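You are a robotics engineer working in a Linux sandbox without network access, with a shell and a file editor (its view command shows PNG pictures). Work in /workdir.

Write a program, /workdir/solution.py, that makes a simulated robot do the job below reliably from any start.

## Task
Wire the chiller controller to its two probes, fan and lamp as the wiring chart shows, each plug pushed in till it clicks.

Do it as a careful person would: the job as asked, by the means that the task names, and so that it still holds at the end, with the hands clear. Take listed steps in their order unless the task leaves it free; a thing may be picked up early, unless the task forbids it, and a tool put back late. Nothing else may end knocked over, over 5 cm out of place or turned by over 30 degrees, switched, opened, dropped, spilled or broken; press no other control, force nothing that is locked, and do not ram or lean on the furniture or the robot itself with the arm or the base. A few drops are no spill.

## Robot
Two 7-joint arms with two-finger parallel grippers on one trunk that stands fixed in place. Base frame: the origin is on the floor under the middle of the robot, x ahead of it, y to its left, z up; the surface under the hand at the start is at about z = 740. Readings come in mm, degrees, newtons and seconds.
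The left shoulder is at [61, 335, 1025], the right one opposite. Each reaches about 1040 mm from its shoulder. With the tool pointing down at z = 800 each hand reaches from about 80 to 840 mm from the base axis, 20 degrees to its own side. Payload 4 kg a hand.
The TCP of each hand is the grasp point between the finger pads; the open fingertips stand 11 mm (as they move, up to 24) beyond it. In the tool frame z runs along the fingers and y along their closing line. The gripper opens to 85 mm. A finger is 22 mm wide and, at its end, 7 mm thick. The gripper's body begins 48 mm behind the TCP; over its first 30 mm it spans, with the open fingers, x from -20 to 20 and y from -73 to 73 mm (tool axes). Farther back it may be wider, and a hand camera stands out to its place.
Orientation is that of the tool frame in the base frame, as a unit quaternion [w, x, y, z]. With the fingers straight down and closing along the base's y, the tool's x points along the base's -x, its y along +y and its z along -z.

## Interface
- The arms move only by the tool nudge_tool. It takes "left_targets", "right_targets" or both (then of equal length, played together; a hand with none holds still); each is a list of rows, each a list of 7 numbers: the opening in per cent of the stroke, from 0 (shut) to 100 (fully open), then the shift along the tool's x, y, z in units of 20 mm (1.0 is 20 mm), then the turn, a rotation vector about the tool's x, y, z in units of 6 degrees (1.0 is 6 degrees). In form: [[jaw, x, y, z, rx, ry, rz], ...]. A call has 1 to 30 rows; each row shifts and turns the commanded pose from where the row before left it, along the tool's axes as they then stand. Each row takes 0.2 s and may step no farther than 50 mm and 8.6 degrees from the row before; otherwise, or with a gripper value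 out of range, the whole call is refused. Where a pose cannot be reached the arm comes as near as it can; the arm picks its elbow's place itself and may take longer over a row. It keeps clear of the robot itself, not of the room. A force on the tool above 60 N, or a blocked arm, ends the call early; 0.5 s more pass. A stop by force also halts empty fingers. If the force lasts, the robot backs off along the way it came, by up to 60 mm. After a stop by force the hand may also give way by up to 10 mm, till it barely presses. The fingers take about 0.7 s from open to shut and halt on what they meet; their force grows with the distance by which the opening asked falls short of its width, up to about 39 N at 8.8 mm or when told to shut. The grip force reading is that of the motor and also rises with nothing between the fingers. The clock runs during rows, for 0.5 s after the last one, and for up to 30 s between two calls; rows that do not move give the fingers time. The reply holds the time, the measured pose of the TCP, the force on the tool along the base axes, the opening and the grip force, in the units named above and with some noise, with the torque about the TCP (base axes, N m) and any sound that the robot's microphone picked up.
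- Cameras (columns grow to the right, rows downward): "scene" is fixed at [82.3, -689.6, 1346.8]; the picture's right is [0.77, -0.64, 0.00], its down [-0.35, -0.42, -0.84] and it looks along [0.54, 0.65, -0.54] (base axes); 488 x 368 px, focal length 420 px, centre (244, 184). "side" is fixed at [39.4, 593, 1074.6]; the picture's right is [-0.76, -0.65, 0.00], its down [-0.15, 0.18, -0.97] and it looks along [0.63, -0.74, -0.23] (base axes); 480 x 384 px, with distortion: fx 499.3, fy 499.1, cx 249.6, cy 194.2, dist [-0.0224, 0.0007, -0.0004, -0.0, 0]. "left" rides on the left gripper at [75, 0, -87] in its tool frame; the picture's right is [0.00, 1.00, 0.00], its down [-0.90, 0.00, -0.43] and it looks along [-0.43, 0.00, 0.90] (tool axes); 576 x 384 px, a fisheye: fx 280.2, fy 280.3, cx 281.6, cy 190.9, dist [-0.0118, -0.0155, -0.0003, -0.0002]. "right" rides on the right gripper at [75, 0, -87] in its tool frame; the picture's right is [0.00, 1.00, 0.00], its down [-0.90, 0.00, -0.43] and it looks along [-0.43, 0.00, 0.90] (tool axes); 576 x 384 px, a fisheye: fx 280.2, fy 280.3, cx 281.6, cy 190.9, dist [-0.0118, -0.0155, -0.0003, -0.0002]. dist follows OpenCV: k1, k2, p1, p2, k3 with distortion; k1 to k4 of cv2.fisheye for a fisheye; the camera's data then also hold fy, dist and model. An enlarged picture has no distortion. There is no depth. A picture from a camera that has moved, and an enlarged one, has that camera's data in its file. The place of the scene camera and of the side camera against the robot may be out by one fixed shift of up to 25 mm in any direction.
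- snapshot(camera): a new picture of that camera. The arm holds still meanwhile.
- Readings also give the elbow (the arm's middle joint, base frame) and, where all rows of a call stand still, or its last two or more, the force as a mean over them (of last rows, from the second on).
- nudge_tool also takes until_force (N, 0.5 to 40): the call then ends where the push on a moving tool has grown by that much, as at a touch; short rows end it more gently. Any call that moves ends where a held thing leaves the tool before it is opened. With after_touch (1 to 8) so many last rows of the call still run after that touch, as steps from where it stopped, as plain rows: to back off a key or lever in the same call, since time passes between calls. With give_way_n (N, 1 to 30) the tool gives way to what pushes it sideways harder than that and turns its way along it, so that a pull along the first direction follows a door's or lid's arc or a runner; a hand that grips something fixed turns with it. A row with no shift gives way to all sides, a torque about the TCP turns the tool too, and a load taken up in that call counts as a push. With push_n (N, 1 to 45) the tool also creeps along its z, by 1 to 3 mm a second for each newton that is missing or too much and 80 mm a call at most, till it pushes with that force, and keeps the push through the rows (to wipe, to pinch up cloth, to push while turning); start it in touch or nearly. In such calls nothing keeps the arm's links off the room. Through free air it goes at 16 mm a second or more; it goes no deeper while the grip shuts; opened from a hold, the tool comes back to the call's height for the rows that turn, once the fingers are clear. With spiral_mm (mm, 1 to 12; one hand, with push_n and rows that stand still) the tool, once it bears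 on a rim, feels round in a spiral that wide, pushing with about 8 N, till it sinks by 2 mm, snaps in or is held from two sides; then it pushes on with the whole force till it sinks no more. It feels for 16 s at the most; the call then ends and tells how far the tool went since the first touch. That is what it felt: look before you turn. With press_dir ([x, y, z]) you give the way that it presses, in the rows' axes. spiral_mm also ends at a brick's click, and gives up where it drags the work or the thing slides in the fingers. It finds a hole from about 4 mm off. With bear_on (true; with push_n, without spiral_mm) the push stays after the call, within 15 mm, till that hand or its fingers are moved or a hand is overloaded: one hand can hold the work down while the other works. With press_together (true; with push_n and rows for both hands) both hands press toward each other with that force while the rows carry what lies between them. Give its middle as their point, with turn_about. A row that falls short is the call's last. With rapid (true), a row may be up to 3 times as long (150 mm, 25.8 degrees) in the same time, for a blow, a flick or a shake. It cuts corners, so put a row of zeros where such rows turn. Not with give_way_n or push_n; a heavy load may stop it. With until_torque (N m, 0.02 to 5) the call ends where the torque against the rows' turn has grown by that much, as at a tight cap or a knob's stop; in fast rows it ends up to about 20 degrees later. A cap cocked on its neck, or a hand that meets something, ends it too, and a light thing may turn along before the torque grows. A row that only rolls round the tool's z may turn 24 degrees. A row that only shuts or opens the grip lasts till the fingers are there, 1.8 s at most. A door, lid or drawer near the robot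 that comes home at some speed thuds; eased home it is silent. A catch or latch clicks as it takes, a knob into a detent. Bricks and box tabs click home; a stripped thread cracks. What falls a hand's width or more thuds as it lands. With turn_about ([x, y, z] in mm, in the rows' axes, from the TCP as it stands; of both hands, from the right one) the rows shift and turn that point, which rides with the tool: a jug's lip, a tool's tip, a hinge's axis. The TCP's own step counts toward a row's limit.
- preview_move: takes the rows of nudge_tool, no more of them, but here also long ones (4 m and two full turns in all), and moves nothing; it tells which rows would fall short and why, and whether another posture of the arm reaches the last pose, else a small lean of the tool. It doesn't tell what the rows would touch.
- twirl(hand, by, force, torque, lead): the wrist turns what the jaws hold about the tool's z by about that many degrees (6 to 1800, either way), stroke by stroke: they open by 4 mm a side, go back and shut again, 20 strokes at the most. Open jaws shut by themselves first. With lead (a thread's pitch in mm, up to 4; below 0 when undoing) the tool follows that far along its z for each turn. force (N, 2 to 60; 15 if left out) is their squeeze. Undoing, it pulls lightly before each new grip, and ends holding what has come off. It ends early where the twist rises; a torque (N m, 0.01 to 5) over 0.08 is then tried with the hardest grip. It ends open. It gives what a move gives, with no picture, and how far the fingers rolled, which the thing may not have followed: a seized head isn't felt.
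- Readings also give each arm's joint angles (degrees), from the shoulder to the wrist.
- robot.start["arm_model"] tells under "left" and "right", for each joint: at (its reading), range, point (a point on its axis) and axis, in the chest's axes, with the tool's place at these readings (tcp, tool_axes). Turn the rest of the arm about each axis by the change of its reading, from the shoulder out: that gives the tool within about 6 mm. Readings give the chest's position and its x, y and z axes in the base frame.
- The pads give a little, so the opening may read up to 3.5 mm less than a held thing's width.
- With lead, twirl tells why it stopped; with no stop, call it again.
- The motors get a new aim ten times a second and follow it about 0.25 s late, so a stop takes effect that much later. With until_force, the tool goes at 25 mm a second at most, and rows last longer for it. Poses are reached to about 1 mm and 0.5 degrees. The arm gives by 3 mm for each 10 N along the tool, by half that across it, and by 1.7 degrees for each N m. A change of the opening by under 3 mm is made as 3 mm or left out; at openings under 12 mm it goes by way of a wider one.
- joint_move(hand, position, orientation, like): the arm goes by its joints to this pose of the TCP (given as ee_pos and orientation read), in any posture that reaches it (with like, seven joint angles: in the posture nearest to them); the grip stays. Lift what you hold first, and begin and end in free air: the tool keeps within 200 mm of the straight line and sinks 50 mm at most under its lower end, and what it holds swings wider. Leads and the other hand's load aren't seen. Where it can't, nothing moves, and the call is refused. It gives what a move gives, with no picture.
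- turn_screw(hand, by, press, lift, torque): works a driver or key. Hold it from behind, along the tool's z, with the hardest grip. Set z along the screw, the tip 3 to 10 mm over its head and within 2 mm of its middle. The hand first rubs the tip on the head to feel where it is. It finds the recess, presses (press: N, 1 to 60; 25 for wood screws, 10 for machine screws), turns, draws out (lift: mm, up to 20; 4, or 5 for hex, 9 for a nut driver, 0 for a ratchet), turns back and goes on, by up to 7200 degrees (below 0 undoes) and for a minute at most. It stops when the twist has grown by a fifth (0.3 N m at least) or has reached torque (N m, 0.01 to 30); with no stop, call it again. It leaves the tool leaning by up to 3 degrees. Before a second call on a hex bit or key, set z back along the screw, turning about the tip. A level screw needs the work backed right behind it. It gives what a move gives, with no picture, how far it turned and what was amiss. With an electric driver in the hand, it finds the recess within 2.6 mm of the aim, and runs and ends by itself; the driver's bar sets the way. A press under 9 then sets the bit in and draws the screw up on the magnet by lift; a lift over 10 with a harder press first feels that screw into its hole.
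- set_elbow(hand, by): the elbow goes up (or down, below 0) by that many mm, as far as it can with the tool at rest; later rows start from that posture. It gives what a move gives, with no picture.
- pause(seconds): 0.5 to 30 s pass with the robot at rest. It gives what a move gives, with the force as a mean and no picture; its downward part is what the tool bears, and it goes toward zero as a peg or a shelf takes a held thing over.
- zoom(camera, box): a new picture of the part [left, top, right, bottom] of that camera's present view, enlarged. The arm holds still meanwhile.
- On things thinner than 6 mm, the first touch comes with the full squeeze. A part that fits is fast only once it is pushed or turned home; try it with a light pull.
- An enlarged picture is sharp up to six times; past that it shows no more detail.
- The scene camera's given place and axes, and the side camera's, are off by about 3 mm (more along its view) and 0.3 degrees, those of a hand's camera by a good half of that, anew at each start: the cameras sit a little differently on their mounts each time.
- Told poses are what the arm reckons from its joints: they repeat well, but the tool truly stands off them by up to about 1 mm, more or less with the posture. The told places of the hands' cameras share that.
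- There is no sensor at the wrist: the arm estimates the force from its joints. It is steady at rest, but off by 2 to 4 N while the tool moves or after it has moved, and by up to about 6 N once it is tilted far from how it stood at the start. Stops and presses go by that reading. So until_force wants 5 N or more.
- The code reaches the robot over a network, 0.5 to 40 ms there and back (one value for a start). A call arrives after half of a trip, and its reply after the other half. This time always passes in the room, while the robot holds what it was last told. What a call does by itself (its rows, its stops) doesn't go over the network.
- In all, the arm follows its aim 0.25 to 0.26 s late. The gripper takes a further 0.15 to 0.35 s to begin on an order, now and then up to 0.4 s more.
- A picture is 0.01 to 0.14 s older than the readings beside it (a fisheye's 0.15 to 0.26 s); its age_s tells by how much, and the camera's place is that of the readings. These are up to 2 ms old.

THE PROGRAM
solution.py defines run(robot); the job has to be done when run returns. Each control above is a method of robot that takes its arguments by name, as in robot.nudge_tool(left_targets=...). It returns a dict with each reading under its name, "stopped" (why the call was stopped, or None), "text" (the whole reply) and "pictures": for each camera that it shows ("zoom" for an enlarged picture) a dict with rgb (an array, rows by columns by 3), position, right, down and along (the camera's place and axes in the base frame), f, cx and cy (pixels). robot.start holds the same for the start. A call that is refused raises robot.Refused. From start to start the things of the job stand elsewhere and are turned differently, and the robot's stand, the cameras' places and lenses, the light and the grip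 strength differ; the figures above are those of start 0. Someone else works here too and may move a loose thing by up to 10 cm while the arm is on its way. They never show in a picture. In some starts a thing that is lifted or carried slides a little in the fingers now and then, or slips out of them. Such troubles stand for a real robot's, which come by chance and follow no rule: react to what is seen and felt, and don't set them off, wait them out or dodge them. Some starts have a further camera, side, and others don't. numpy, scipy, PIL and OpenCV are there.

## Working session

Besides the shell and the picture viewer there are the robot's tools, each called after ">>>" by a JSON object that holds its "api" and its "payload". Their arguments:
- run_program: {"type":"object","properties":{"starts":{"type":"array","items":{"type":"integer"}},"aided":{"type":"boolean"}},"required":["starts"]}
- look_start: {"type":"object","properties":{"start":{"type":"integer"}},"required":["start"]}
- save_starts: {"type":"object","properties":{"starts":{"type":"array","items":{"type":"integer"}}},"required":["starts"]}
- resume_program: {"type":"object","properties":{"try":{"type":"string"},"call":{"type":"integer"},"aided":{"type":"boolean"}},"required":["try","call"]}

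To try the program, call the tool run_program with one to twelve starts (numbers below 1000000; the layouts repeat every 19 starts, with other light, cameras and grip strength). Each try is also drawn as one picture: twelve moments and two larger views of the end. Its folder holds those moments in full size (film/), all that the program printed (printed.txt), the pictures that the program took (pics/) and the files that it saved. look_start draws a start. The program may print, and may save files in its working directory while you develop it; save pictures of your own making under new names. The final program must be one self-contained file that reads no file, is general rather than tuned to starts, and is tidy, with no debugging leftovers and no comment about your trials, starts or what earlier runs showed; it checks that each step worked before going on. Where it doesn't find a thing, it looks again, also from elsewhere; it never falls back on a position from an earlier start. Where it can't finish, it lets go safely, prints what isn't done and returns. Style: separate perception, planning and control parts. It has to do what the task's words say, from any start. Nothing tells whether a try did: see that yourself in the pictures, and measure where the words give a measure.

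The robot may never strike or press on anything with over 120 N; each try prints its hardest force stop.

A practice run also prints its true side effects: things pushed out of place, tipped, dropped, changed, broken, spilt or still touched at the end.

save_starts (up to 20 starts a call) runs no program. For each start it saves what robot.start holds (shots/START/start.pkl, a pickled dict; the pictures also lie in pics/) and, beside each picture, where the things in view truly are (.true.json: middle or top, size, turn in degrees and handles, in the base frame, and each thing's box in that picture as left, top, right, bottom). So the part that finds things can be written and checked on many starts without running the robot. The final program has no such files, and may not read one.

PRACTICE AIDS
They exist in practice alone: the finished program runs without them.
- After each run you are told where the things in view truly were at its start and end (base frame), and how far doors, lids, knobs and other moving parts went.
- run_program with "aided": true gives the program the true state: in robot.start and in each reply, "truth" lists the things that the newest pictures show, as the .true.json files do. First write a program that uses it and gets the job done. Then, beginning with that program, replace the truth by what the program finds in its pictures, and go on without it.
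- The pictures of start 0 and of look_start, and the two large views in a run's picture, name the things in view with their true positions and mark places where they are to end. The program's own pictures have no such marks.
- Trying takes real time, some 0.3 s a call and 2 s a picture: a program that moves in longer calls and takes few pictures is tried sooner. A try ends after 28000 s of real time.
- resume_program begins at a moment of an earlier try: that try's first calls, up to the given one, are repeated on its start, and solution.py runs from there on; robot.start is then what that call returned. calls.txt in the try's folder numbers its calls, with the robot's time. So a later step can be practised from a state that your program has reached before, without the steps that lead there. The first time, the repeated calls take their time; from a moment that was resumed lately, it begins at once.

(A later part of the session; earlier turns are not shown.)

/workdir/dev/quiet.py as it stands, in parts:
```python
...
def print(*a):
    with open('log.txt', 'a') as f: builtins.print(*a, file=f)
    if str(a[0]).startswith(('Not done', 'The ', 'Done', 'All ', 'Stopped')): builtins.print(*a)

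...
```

View /workdir/tmp/v.png

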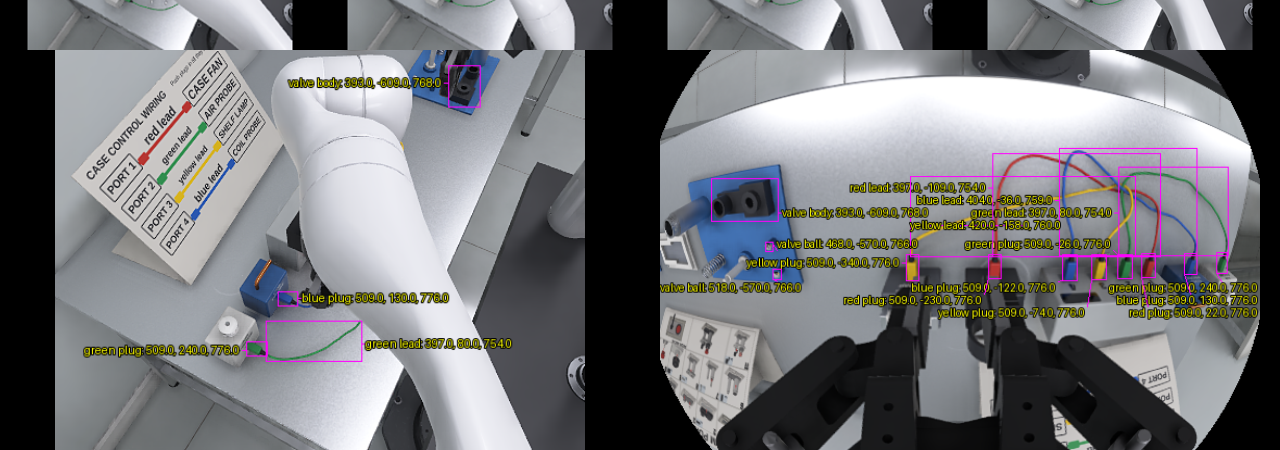

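>>> {"api": "run_program", "payload": {"starts": [31025,40013,52611,77731,123466,626262,848484,404042,333340,250024,737371,515148]}}

```text
start 31025: the program ran to its end; ended at 345 s after 302 calls; force stops 0; side effects: none; picture: runs/027_start31025/film.png
truly, at the start (base frame, mm): green lead middle [343.0, -65.0, 743.0]; green plug middle [355.0, 191.0, 747.0], turned -101.0 degrees; green plug middle [356.0, -322.0, 747.0], turned 155.0 degrees; blue lead middle [349.0, 30.0, 743.0]; blue plug middle [329.0, 286.0, 747.0], turned -60.0 degrees; blue plug middle [367.0, -226.0, 747.0], turned -80.0 degrees; red lead middle [488.0, -118.0, 743.0]; red plug middle [515.0, 138.0, 747.0], turned -101.0 degrees; red plug middle [460.0, -373.0, 747.0], turned -91.0 degrees; yellow lead middle [526.0, 65.0, 743.0]; yellow plug middle [515.0, 321.0, 747.0], turned -91.0 degrees; yellow plug middle [537.0, -192.0, 747.0], turned -84.0 degrees; wiring chart middle [818.0, -118.0, 873.0], turned -104.0 degrees
truly, at the end (base frame, mm): green lead middle [448.0, 128.0, 755.0]; green plug middle [559.0, 290.0, 776.0], turned -15.0 degrees; green plug middle [559.0, 24.0, 776.0], turned -1.0 degrees; blue lead middle [455.0, 47.0, 760.0]; blue plug middle [559.0, 180.0, 776.0], turned 39.0 degrees; blue plug middle [559.0, -72.0, 776.0], turned 115.0 degrees; red lead middle [437.0, -61.0, 753.0]; red plug middle [559.0, 72.0, 776.0], turned 76.0 degrees; red plug middle [559.0, -180.0, 776.0], turned -159.0 degrees; yellow lead middle [468.0, -111.0, 758.0]; yellow plug middle [559.0, -24.0, 776.0], turned 103.0 degrees; yellow plug middle [559.0, -290.0, 776.0], turned -90.0 degrees; valve ball middle [518.0, -520.0, 766.0], turned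 90.0 degrees; valve ball middle [568.0, -520.0, 766.0], turned 90.0 degrees; valve body middle [443.0, -559.0, 768.0], turned -90.0 degrees; wiring chart middle [818.0, -118.0, 873.0], turned -104.0 degrees
Done: all eight plugs are home.

start 40013: the program ran to its end; ended at 269 s after 247 calls; force stops 0; side effects: none; picture: runs/027_start40013/film.png
truly, at the start (base frame, mm): green lead middle [295.0, -7.0, 743.0]; green plug middle [279.0, 249.0, 747.0], turned -93.0 degrees; green plug middle [312.0, -264.0, 747.0], turned -93.0 degrees; blue lead middle [449.0, -3.0, 743.0]; blue plug middle [451.0, 254.0, 747.0], turned -107.0 degrees; blue plug middle [446.0, -260.0, 747.0], turned -85.0 degrees; red lead middle [379.0, 112.0, 743.0]; red plug middle [380.0, 369.0, 747.0], turned -95.0 degrees; red plug middle [375.0, -145.0, 747.0], turned -85.0 degrees; yellow lead middle [425.0, 115.0, 743.0]; yellow plug middle [437.0, 371.0, 747.0], turned -96.0 degrees; yellow plug middle [412.0, -142.0, 747.0], turned -89.0 degrees; wiring chart middle [728.0, -27.0, 873.0], turned -92.0 degrees; valve ball middle [468.0, -470.0, 766.0], turned 90.0 degrees
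truly, at the end (base frame, mm): green lead middle [385.0, 210.0, 757.0]; green plug middle [509.0, 340.0, 776.0], turned 62.0 degrees; green plug middle [509.0, 74.0, 776.0], turned 59.0 degrees; blue lead middle [385.0, 105.0, 755.0]; blue plug middle [509.0, 230.0, 776.0], turned -42.0 degrees; blue plug middle [509.0, -22.0, 776.0], turned 112.0 degrees; red lead middle [384.0, 0.0, 754.0]; red plug middle [509.0, 122.0, 776.0], turned 118.0 degrees; red plug middle [509.0, -130.0, 776.0], turned 142.0 degrees; yellow lead middle [386.0, -108.0, 755.0]; yellow plug middle [509.0, 26.0, 776.0], turned 58.0 degrees; yellow plug middle [509.0, -240.0, 776.0], turned -114.0 degrees; valve ball middle [468.0, -470.0, 766.0], turned 90.0 degrees; valve ball middle [518.0, -470.0, 766.0], turned 90.0 degrees; valve body middle [393.0, -509.0, 768.0], turned -90.0 degrees; wiring chart middle [728.0, -27.0, 873.0], turned -92.0 degrees
Done: all eight plugs are home.

start 52611: the program ran to its end; ended at 328 s after 280 calls; force stops 0; side effects: none; picture: runs/027_start52611/film.png
truly, at the start (base frame, mm): green lead middle [472.0, -188.0, 743.0]; green plug middle [431.0, 66.0, 747.0], turned -89.0 degrees; green plug middle [514.0, -441.0, 747.0], turned -89.0 degrees; blue lead middle [520.0, 6.0, 743.0]; blue plug middle [528.0, 263.0, 747.0], turned -111.0 degrees; blue plug middle [510.0, -251.0, 747.0], turned -87.0 degrees; red lead middle [566.0, -161.0, 743.0]; red plug middle [540.0, 93.0, 747.0], turned -86.0 degrees; red plug middle [626.0, -411.0, 747.0], turned -99.0 degrees; yellow lead middle [608.0, -82.0, 743.0]; yellow plug middle [611.0, 175.0, 747.0], turned -89.0 degrees; yellow plug middle [580.0, -336.0,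 747.0], turned -96.0 degrees
truly, at the end (base frame, mm): green lead middle [535.0, 110.0, 755.0]; green plug middle [659.0, 240.0, 776.0], turned 54.0 degrees; green plug middle [659.0, -26.0, 776.0], turned -79.0 degrees; blue lead middle [534.0, 5.0, 757.0]; blue plug middle [659.0, 130.0, 776.0], turned 77.0 degrees; blue plug middle [659.0, -122.0, 776.0], turned 91.0 degrees; red lead middle [544.0, -125.0, 755.0]; red plug middle [659.0, 22.0, 776.0], turned -90.0 degrees; red plug middle [659.0, -230.0, 776.0], turned -96.0 degrees; yellow lead middle [542.0, -179.0, 757.0]; yellow plug middle [659.0, -74.0, 776.0], turned 62.0 degrees; yellow plug middle [659.0, -340.0, 776.0], turned -115.0 degrees; valve ball middle [618.0, -570.0, 766.0], turned 90.0 degrees; valve ball middle [668.0, -570.0, 766.0], turned 90.0 degrees; valve body middle [543.0, -609.0, 768.0], turned -90.0 degrees
Done: all eight plugs are home.

start 77731: the program ran to its end; ended at 299 s after 263 calls; force stops 0; side effects: none; picture: runs/027_start77731/film.png
truly, at the start (base frame, mm): green lead middle [453.0, -113.0, 743.0]; green plug middle [431.0, 144.0, 747.0], turned -92.0 degrees; green plug middle [475.0, -369.0, 747.0], turned -92.0 degrees; blue lead middle [480.0, -9.0, 743.0]; blue plug middle [480.0, 248.0, 747.0], turned -107.0 degrees; blue plug middle [477.0, -266.0, 747.0], turned -85.0 degrees; red lead middle [535.0, -82.0, 743.0]; red plug middle [531.0, 175.0, 747.0], turned -94.0 degrees; red plug middle [538.0, -339.0, 747.0], turned -84.0 degrees; yellow lead middle [618.0, 62.0, 743.0]; yellow plug middle [613.0, 319.0, 747.0], turned -92.0 degrees; yellow plug middle [622.0, -195.0, 747.0], turned -86.0 degrees
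truly, at the end (base frame, mm): green lead middle [535.0, 160.0, 757.0]; green plug middle [659.0, 290.0, 776.0], turned 74.0 degrees; green plug middle [659.0, 24.0, 776.0], turned -14.0 degrees; blue lead middle [534.0, 55.0, 756.0]; blue plug middle [659.0, 180.0, 776.0], turned 7.0 degrees; blue plug middle [659.0, -72.0, 776.0], turned 113.0 degrees; red lead middle [534.0, -53.0, 756.0]; red plug middle [659.0, 72.0, 776.0], turned 20.0 degrees; red plug middle [659.0, -180.0, 776.0], turned 104.0 degrees; yellow lead middle [536.0, -155.0, 755.0]; yellow plug middle [659.0, -24.0, 776.0], turned 81.0 degrees; yellow plug middle [659.0, -290.0, 776.0], turned 167.0 degrees; valve ball middle [618.0, -520.0, 766.0], turned 90.0 degrees; valve ball middle [668.0, -520.0, 766.0], turned 90.0 degrees; valve body middle [543.0, -559.0, 768.0], turned -90.0 degrees; wiring chart middle [907.0, 120.0, 873.0], turned -84.0 degrees
Done: all eight plugs are home.

start 123466: the program ran to its end; ended at 302 s after 264 calls; force stops 0; side effects: none; picture: runs/027_start123466/film.png
truly, at the start (base frame, mm): green lead middle [350.0, -106.0, 743.0]; green plug middle [360.0, 150.0, 747.0], turned -98.0 degrees; green plug middle [341.0, -363.0, 747.0], turned -99.0 degrees; blue lead middle [393.0, -65.0, 743.0]; blue plug middle [392.0, 192.0, 747.0], turned -108.0 degrees; blue plug middle [392.0, -322.0, 747.0], turned -80.0 degrees; red lead middle [476.0, -250.0, 744.0]; red plug middle [423.0, -37.0, 747.0], turned -116.0 degrees; red plug middle [534.0, -484.0, 747.0], turned -58.0 degrees; yellow lead middle [489.0, -44.0, 744.0]; yellow plug middle [530.0, 208.0, 747.0], turned -100.0 degrees; yellow plug middle [434.0, -293.0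, 747.0], turned -98.0 degrees; valve ball middle [518.0, -620.0, 766.0], turned 90.0 degrees
truly, at the end (base frame, mm): green lead middle [435.0, 60.0, 757.0]; green plug middle [559.0, 190.0, 776.0], turned 38.0 degrees; green plug middle [559.0, -76.0, 776.0], turned -69.0 degrees; blue lead middle [434.0, -45.0, 756.0]; blue plug middle [559.0, 80.0, 776.0], turned -29.0 degrees; blue plug middle [559.0, -172.0, 776.0], turned -114.0 degrees; red lead middle [435.0, -159.0, 754.0]; red plug middle [559.0, -28.0, 776.0], turned 80.0 degrees; red plug middle [559.0, -280.0, 776.0], turned -120.0 degrees; yellow lead middle [436.0, -257.0, 755.0]; yellow plug middle [559.0, -124.0, 776.0], turned 96.0 degrees; yellow plug middle [559.0, -390.0, 776.0], turned -102.0 degrees; valve ball middle [518.0, -620.0, 766.0], turned 90.0 degrees; valve ball middle [568.0, -620.0, 766.0], turned 90.0 degrees; valve body middle [443.0, -659.0, 768.0], turned -90.0 degrees; wiring chart middle [812.0, -8.0, 873.0], turned -74.0 degrees
Done: all eight plugs are home.

start 626262: the program ran to its end; ended at 284 s after 254 calls; force stops 0; side effects: none; picture: runs/027_start626262/film.png
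truly, at the start (base frame, mm): green lead middle [386.0, -13.0, 743.0]; green plug middle [376.0, 244.0, 747.0], turned -94.0 degrees; green plug middle [397.0, -269.0, 747.0], turned -95.0 degrees; blue lead middle [438.0, 109.0, 743.0]; blue plug middle [417.0, 365.0, 747.0], turned -102.0 degrees; blue plug middle [456.0, -148.0, 747.0], turned -80.0 degrees; red lead middle [546.0, -62.0, 743.0]; red plug middle [566.0, 194.0, 747.0], turned -99.0 degrees; red plug middle [524.0, -318.0, 747.0], turned -89.0 degrees; yellow lead middle [525.0, 76.0, 743.0]; yellow plug middle [535.0, 333.0, 747.0], turned -95.0 degrees; yellow plug middle [515.0, -180.0, 747.0], turned -89.0 degrees; valve ball middle [568.0, -470.0, 766.0], turned 90.0 degrees; valve ball middle [618.0, -470.0, 766.0], turned 90.0 degrees; valve body middle [493.0, -509.0, 768.0], turned -90.0 degrees
truly, at the end (base frame, mm): green lead middle [485.0, 210.0, 757.0]; green plug middle [609.0, 340.0, 776.0], turned 74.0 degrees; green plug middle [609.0, 74.0, 776.0], turned 77.0 degrees; blue lead middle [484.0, 107.0, 756.0]; blue plug middle [609.0, 230.0, 776.0], turned 65.0 degrees; blue plug middle [609.0, -22.0, 776.0], turned 88.0 degrees; red lead middle [492.0, -23.0, 756.0]; red plug middle [609.0, 122.0, 776.0], turned -90.0 degrees; red plug middle [609.0, -130.0, 776.0], turned -83.0 degrees; yellow lead middle [492.0, -80.0, 758.0]; yellow plug middle [609.0, 26.0, 776.0], turned 35.0 degrees; yellow plug middle [609.0, -240.0, 776.0], turned -97.0 degrees; valve ball middle [568.0, -470.0, 766.0], turned 90.0 degrees; valve ball middle [618.0, -470.0, 766.0], turned 90.0 degrees; valve body middle [493.0, -509.0, 768.0], turned -90.0 degrees
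Done: all eight plugs are home.

start 848484: the program ran to its end; ended at 321 s after 277 calls; force stops 0; side effects: none; picture: runs/027_start848484/film.png
truly, at the start (base frame, mm): green lead middle [451.0, -45.0, 744.0]; green plug middle [525.0, 198.0, 747.0], turned -117.0 degrees; green plug middle [398.0, -295.0, 747.0], turned -118.0 degrees; blue lead middle [358.0, 106.0, 743.0]; blue plug middle [346.0, 363.0, 747.0], turned -104.0 degrees; blue plug middle [367.0, -151.0, 747.0], turned -82.0 degrees; red lead middle [428.0, 18.0, 744.0]; red plug middle [409.0, 274.0, 747.0], turned -93.0 degrees; red plug middle [452.0, -237.0, 747.0], turned -82.0 degrees; yellow lead middle [478.0, 93.0, 743.0]; yellow plug middle [460.0, 347.0, 747.0], turned -85.0 degrees; yellow plug middle [509.0, -160.0, 747.0], turned -73.0 degrees
truly, at the end (base frame, mm): green lead middle [457.0, 217.0, 761.0]; green plug middle [559.0, 390.0, 776.0], turned 78.0 degrees; green plug middle [559.0, 124.0, 776.0], turned 80.0 degrees; blue lead middle [439.0, 174.0, 755.0]; blue plug middle [559.0, 280.0, 776.0], turned 32.0 degrees; blue plug middle [559.0, 28.0, 776.0], turned -134.0 degrees; red lead middle [440.0, 53.0, 754.0]; red plug middle [559.0, 172.0, 776.0], turned -71.0 degrees; red plug middle [559.0, -80.0, 776.0], turned 104.0 degrees; yellow lead middle [452.0, -24.0, 755.0]; yellow plug middle [559.0, 76.0, 776.0], turned 63.0 degrees; yellow plug middle [559.0, -190.0, 776.0], turned -90.0 degrees; valve ball middle [518.0, -420.0, 766.0], turned 90.0 degrees; valve ball middle [568.0, -420.0, 766.0], turned 90.0 degrees; valve body middle [443.0, -459.0, 768.0], turned -90.0 degrees
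Done: all eight plugs are home.

start 404042: the program ran to its end; ended at 329 s after 300 calls; force stops 0; side effects: none; picture: runs/027_start404042/film.png
truly, at the start (base frame, mm): green lead middle [246.0, 101.0, 743.0]; green plug middle [235.0, 358.0, 747.0], turned -94.0 degrees; green plug middle [257.0, -156.0, 747.0], turned -94.0 degrees; blue lead middle [311.0, 148.0, 743.0]; blue plug middle [309.0, 405.0, 747.0], turned -108.0 degrees; blue plug middle [312.0, -109.0, 747.0], turned -73.0 degrees; red lead middle [355.0, 46.0, 743.0]; red plug middle [338.0, 302.0, 747.0], turned -74.0 degrees; red plug middle [372.0, -211.0, 747.0], turned -78.0 degrees; yellow lead middle [368.0, 14.0, 744.0]; yellow plug middle [383.0, 251.0, 747.0], turned -113.0 degrees; yellow plug middle [315.0, -229.0, 747.0], turned -126.0 degrees; wiring chart middle [734.0, 137.0, 873.0], turned -84.0 degrees
truly, at the end (base frame, mm): green lead middle [335.0, 259.0, 757.0]; green plug middle [459.0, 390.0, 776.0], turned 165.0 degrees; green plug middle [459.0, 124.0, 776.0], turned -138.0 degrees; blue lead middle [335.0, 157.0, 754.0]; blue plug middle [459.0, 280.0, 776.0], turned 80.0 degrees; blue plug middle [459.0, 28.0, 776.0], turned 95.0 degrees; red lead middle [342.0, 39.0, 756.0]; red plug middle [459.0, 172.0, 776.0], turned 31.0 degrees; red plug middle [459.0, -80.0, 776.0], turned 119.0 degrees; yellow lead middle [336.0, -49.0, 757.0]; yellow plug middle [459.0, 76.0, 776.0], turned 43.0 degrees; yellow plug middle [459.0, -190.0, 776.0], turned -110.0 degrees; valve ball middle [418.0, -420.0, 766.0], turned 90.0 degrees; valve ball middle [468.0, -420.0, 766.0], turned 90.0 degrees; valve body middle [343.0, -459.0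, 768.0], turned -90.0 degrees
Done: all eight plugs are home.

start 333340: the program ran to its end; ended at 292 s after 266 calls; force stops 0; side effects: none; picture: runs/027_start333340/film.png
truly, at the start (base frame, mm): green lead middle [350.0, -106.0, 743.0]; green plug middle [360.0, 150.0, 747.0], turned -98.0 degrees; green plug middle [341.0, -363.0, 747.0], turned -99.0 degrees; blue lead middle [393.0, -65.0, 743.0]; blue plug middle [392.0, 192.0, 747.0], turned -108.0 degrees; blue plug middle [392.0, -322.0, 747.0], turned -80.0 degrees; red lead middle [476.0, -250.0, 744.0]; red plug middle [423.0, -37.0, 747.0], turned -116.0 degrees; red plug middle [534.0, -484.0, 747.0], turned -58.0 degrees; yellow lead middle [489.0, -44.0, 744.0]; yellow plug middle [530.0, 208.0, 747.0], turned -100.0 degrees; yellow plug middle [434.0, -293.0, 747.0], turned -98.0 degrees; wiring chart middle [812.0, -8.0, 873.0], turned -74.0 degrees
truly, at the end (base frame, mm): green lead middle [435.0, 60.0, 757.0]; green plug middle [559.0, 190.0, 776.0], turned -7.0 degrees; green plug middle [559.0, -76.0, 776.0], turned 8.0 degrees; blue lead middle [434.0, -45.0, 756.0]; blue plug middle [559.0, 80.0, 776.0], turned 72.0 degrees; blue plug middle [559.0, -172.0, 776.0], turned -122.0 degrees; red lead middle [435.0, -160.0, 754.0]; red plug middle [559.0, -28.0, 776.0], turned 71.0 degrees; red plug middle [559.0, -280.0, 776.0], turned 114.0 degrees; yellow lead middle [436.0, -258.0, 755.0]; yellow plug middle [559.0, -124.0, 776.0], turned 131.0 degrees; yellow plug middle [559.0, -390.0, 776.0], turned -151.0 degrees; valve ball middle [518.0, -620.0, 766.0], turned 90.0 degrees; valve ball middle [568.0, -620.0, 766.0], turned 90.0 degrees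; valve body middle [443.0, -659.0, 768.0], turned -90.0 degrees; wiring chart middle [812.0, -8.0, 873.0], turned -74.0 degrees
Done: all eight plugs are home.

start 250024: the program ran to its end; ended at 281 s after 256 calls; force stops 0; side effects: none; picture: runs/027_start250024/film.png
truly, at the start (base frame, mm): green lead middle [386.0, -13.0, 743.0]; green plug middle [376.0, 244.0, 747.0], turned -94.0 degrees; green plug middle [397.0, -269.0, 747.0], turned -95.0 degrees; blue lead middle [438.0, 109.0, 743.0]; blue plug middle [417.0, 365.0, 747.0], turned -102.0 degrees; blue plug middle [456.0, -148.0, 747.0], turned -80.0 degrees; red lead middle [546.0, -62.0, 743.0]; red plug middle [566.0, 194.0, 747.0], turned -99.0 degrees; red plug middle [524.0, -318.0, 747.0], turned -89.0 degrees; yellow lead middle [525.0, 76.0, 743.0]; yellow plug middle [535.0, 333.0, 747.0], turned -95.0 degrees; yellow plug middle [515.0, -180.0, 747.0], turned -89.0 degrees
truly, at the end (base frame, mm): green lead middle [485.0, 209.0, 757.0]; green plug middle [609.0, 340.0, 776.0], turned 41.0 degrees; green plug middle [609.0, 74.0, 776.0], turned -138.0 degrees; blue lead middle [484.0, 108.0, 756.0]; blue plug middle [609.0, 230.0, 776.0], turned -6.0 degrees; blue plug middle [609.0, -22.0, 776.0], turned 81.0 degrees; red lead middle [494.0, -25.0, 755.0]; red plug middle [609.0, 122.0, 776.0], turned -90.0 degrees; red plug middle [609.0, -130.0, 776.0], turned -103.0 degrees; yellow lead middle [491.0, -81.0, 757.0]; yellow plug middle [609.0, 26.0, 776.0], turned 66.0 degrees; yellow plug middle [609.0, -240.0, 776.0], turned -95.0 degrees; valve ball middle [568.0, -470.0, 766.0], turned 90.0 degrees; valve ball middle [618.0, -470.0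, 766.0], turned 90.0 degrees; valve body middle [493.0, -509.0, 768.0], turned -90.0 degrees
Done: all eight plugs are home.

start 737371: the program ran to its end; ended at 359 s after 313 calls; force stops 0; side effects: none; picture: runs/027_start737371/film.png
truly, at the start (base frame, mm): green lead middle [472.0, -188.0, 743.0]; green plug middle [431.0, 66.0, 747.0], turned -89.0 degrees; green plug middle [514.0, -441.0, 747.0], turned -89.0 degrees; blue lead middle [520.0, 6.0, 743.0]; blue plug middle [528.0, 263.0, 747.0], turned -111.0 degrees; blue plug middle [510.0, -251.0, 747.0], turned -87.0 degrees; red lead middle [566.0, -161.0, 743.0]; red plug middle [540.0, 93.0, 747.0], turned -86.0 degrees; red plug middle [626.0, -411.0, 747.0], turned -99.0 degrees; yellow lead middle [608.0, -82.0, 743.0]; yellow plug middle [611.0, 175.0, 747.0], turned -89.0 degrees; yellow plug middle [580.0, -336.0, 747.0], turned -96.0 degrees
truly, at the end (base frame, mm): green lead middle [536.0, 109.0, 755.0]; green plug middle [659.0, 240.0, 776.0], turned 71.0 degrees; green plug middle [659.0, -26.0, 776.0], turned -66.0 degrees; blue lead middle [534.0, 6.0, 757.0]; blue plug middle [659.0, 130.0, 776.0], turned 66.0 degrees; blue plug middle [659.0, -122.0, 776.0], turned 107.0 degrees; red lead middle [545.0, -125.0, 755.0]; red plug middle [659.0, 22.0, 776.0], turned -90.0 degrees; red plug middle [659.0, -230.0, 776.0], turned 173.0 degrees; yellow lead middle [542.0, -180.0, 757.0]; yellow plug middle [659.0, -74.0, 776.0], turned 36.0 degrees; yellow plug middle [659.0, -340.0, 776.0], turned 112.0 degrees; valve ball middle [618.0, -570.0, 766.0], turned 90.0 degrees; valve ball middle [668.0, -570.0, 766.0], turned 90.0 degrees; valve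 body middle [543.0, -609.0, 768.0], turned -90.0 degrees
The green plug for PORT 2: another lead lies on the plug.
The green plug for PORT 2: another lead lies on the plug.
The green plug for PORT 2: the plug is no longer where it was seen.
Done: all eight plugs are home.

start 515148: the program ran to its end; ended at 324 s after 279 calls; force stops 0; side effects: none; picture: runs/027_start515148/film.png
truly, at the start (base frame, mm): green lead middle [451.0, -45.0, 744.0]; green plug middle [525.0, 198.0, 747.0], turned -117.0 degrees; green plug middle [398.0, -295.0, 747.0], turned -118.0 degrees; blue lead middle [358.0, 106.0, 743.0]; blue plug middle [346.0, 363.0, 747.0], turned -104.0 degrees; blue plug middle [367.0, -151.0, 747.0], turned -82.0 degrees; red lead middle [428.0, 18.0, 744.0]; red plug middle [409.0, 273.0, 747.0], turned -93.0 degrees; red plug middle [452.0, -238.0, 747.0], turned -82.0 degrees; yellow lead middle [478.0, 93.0, 743.0]; yellow plug middle [460.0, 347.0, 747.0], turned -85.0 degrees; yellow plug middle [509.0, -160.0, 747.0], turned -73.0 degrees
truly, at the end (base frame, mm): green lead middle [457.0, 217.0, 761.0]; green plug middle [559.0, 390.0, 776.0], turned -167.0 degrees; green plug middle [559.0, 124.0, 776.0], turned -6.0 degrees; blue lead middle [439.0, 174.0, 755.0]; blue plug middle [559.0, 280.0, 776.0], turned -27.0 degrees; blue plug middle [559.0, 28.0, 776.0], turned 128.0 degrees; red lead middle [440.0, 53.0, 754.0]; red plug middle [559.0, 172.0, 776.0], turned -46.0 degrees; red plug middle [559.0, -80.0, 776.0], turned 154.0 degrees; yellow lead middle [451.0, -24.0, 755.0]; yellow plug middle [559.0, 76.0, 776.0], turned -38.0 degrees; yellow plug middle [559.0, -190.0, 776.0],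 turned -90.0 degrees; valve ball middle [518.0, -420.0, 766.0], turned 90.0 degrees; valve ball middle [568.0, -420.0, 766.0], turned 90.0 degrees; valve body middle [443.0, -459.0, 768.0], turned -90.0 degrees
Done: all eight plugs are home.
```

```bash
cd /workdir && cmp solution.py dev/final_026.py && cmp solution.py runs/027_start515148/solution.py && echo "same file as tested"
grep -nE "open\(|pickle|json|truth|DEV|trial |earlier run|start [0-9]" solution.py; python3 tmp/lint.py | tail -1
for d in $(ls -d runs/026_* runs/027_* | sort -V); do printf "%s zooms=%s troubles=%s\n" ${d#runs/} $(grep -c zoom $d/calls.txt) $(grep -c "^The " $d/printed.txt); done | column -c 160
python3 - <<'E'
import glob
for d in sorted(glob.glob('runs/02[67]_*')):
    kinds=[l.split()[-1] for l in open(d+'/calls.txt')]
    last=max(i for i,k in enumerate(kinds) if k=='snapshot')
    n=kinds[last:].count('zoom')
    if kinds.count('zoom')!=29: print(d,'zooms after last snapshot',n,'total',kinds.count('zoom'), ''.join({'zoom':'z','snapshot':'s'}.get(k,'') for k in kinds))
E
```

```text
same file as tested
False 5
runs/026_start105 zooms after last snapshot 10 total 30 zzzzszsssssszzssszzssszzssszzssszssszzssszzssszzssszzzzzzzzzz
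runs/027_start737371 zooms after last snapshot 10 total 31 zzzzszssssssssszzssszzssszzssszzssszzssszzssszzssszssszssssssssssszzzzzzzzzzbash: column: command not found
```

```bash
cd /workdir && cmp solution.py dev/final_026.py && echo "identical to tested build" && python -m py_compile solution.py && echo compiles && wc -l solution.py && grep -nE "open\(|pickle|truth|imwrite|np\.load|np\.save|DEV" solution.py; ls
```

```text
identical to tested build
compiles
1469 solution.py
__pycache__
dev
pics
runs
shots
solution.py
src
start0
tmp
```

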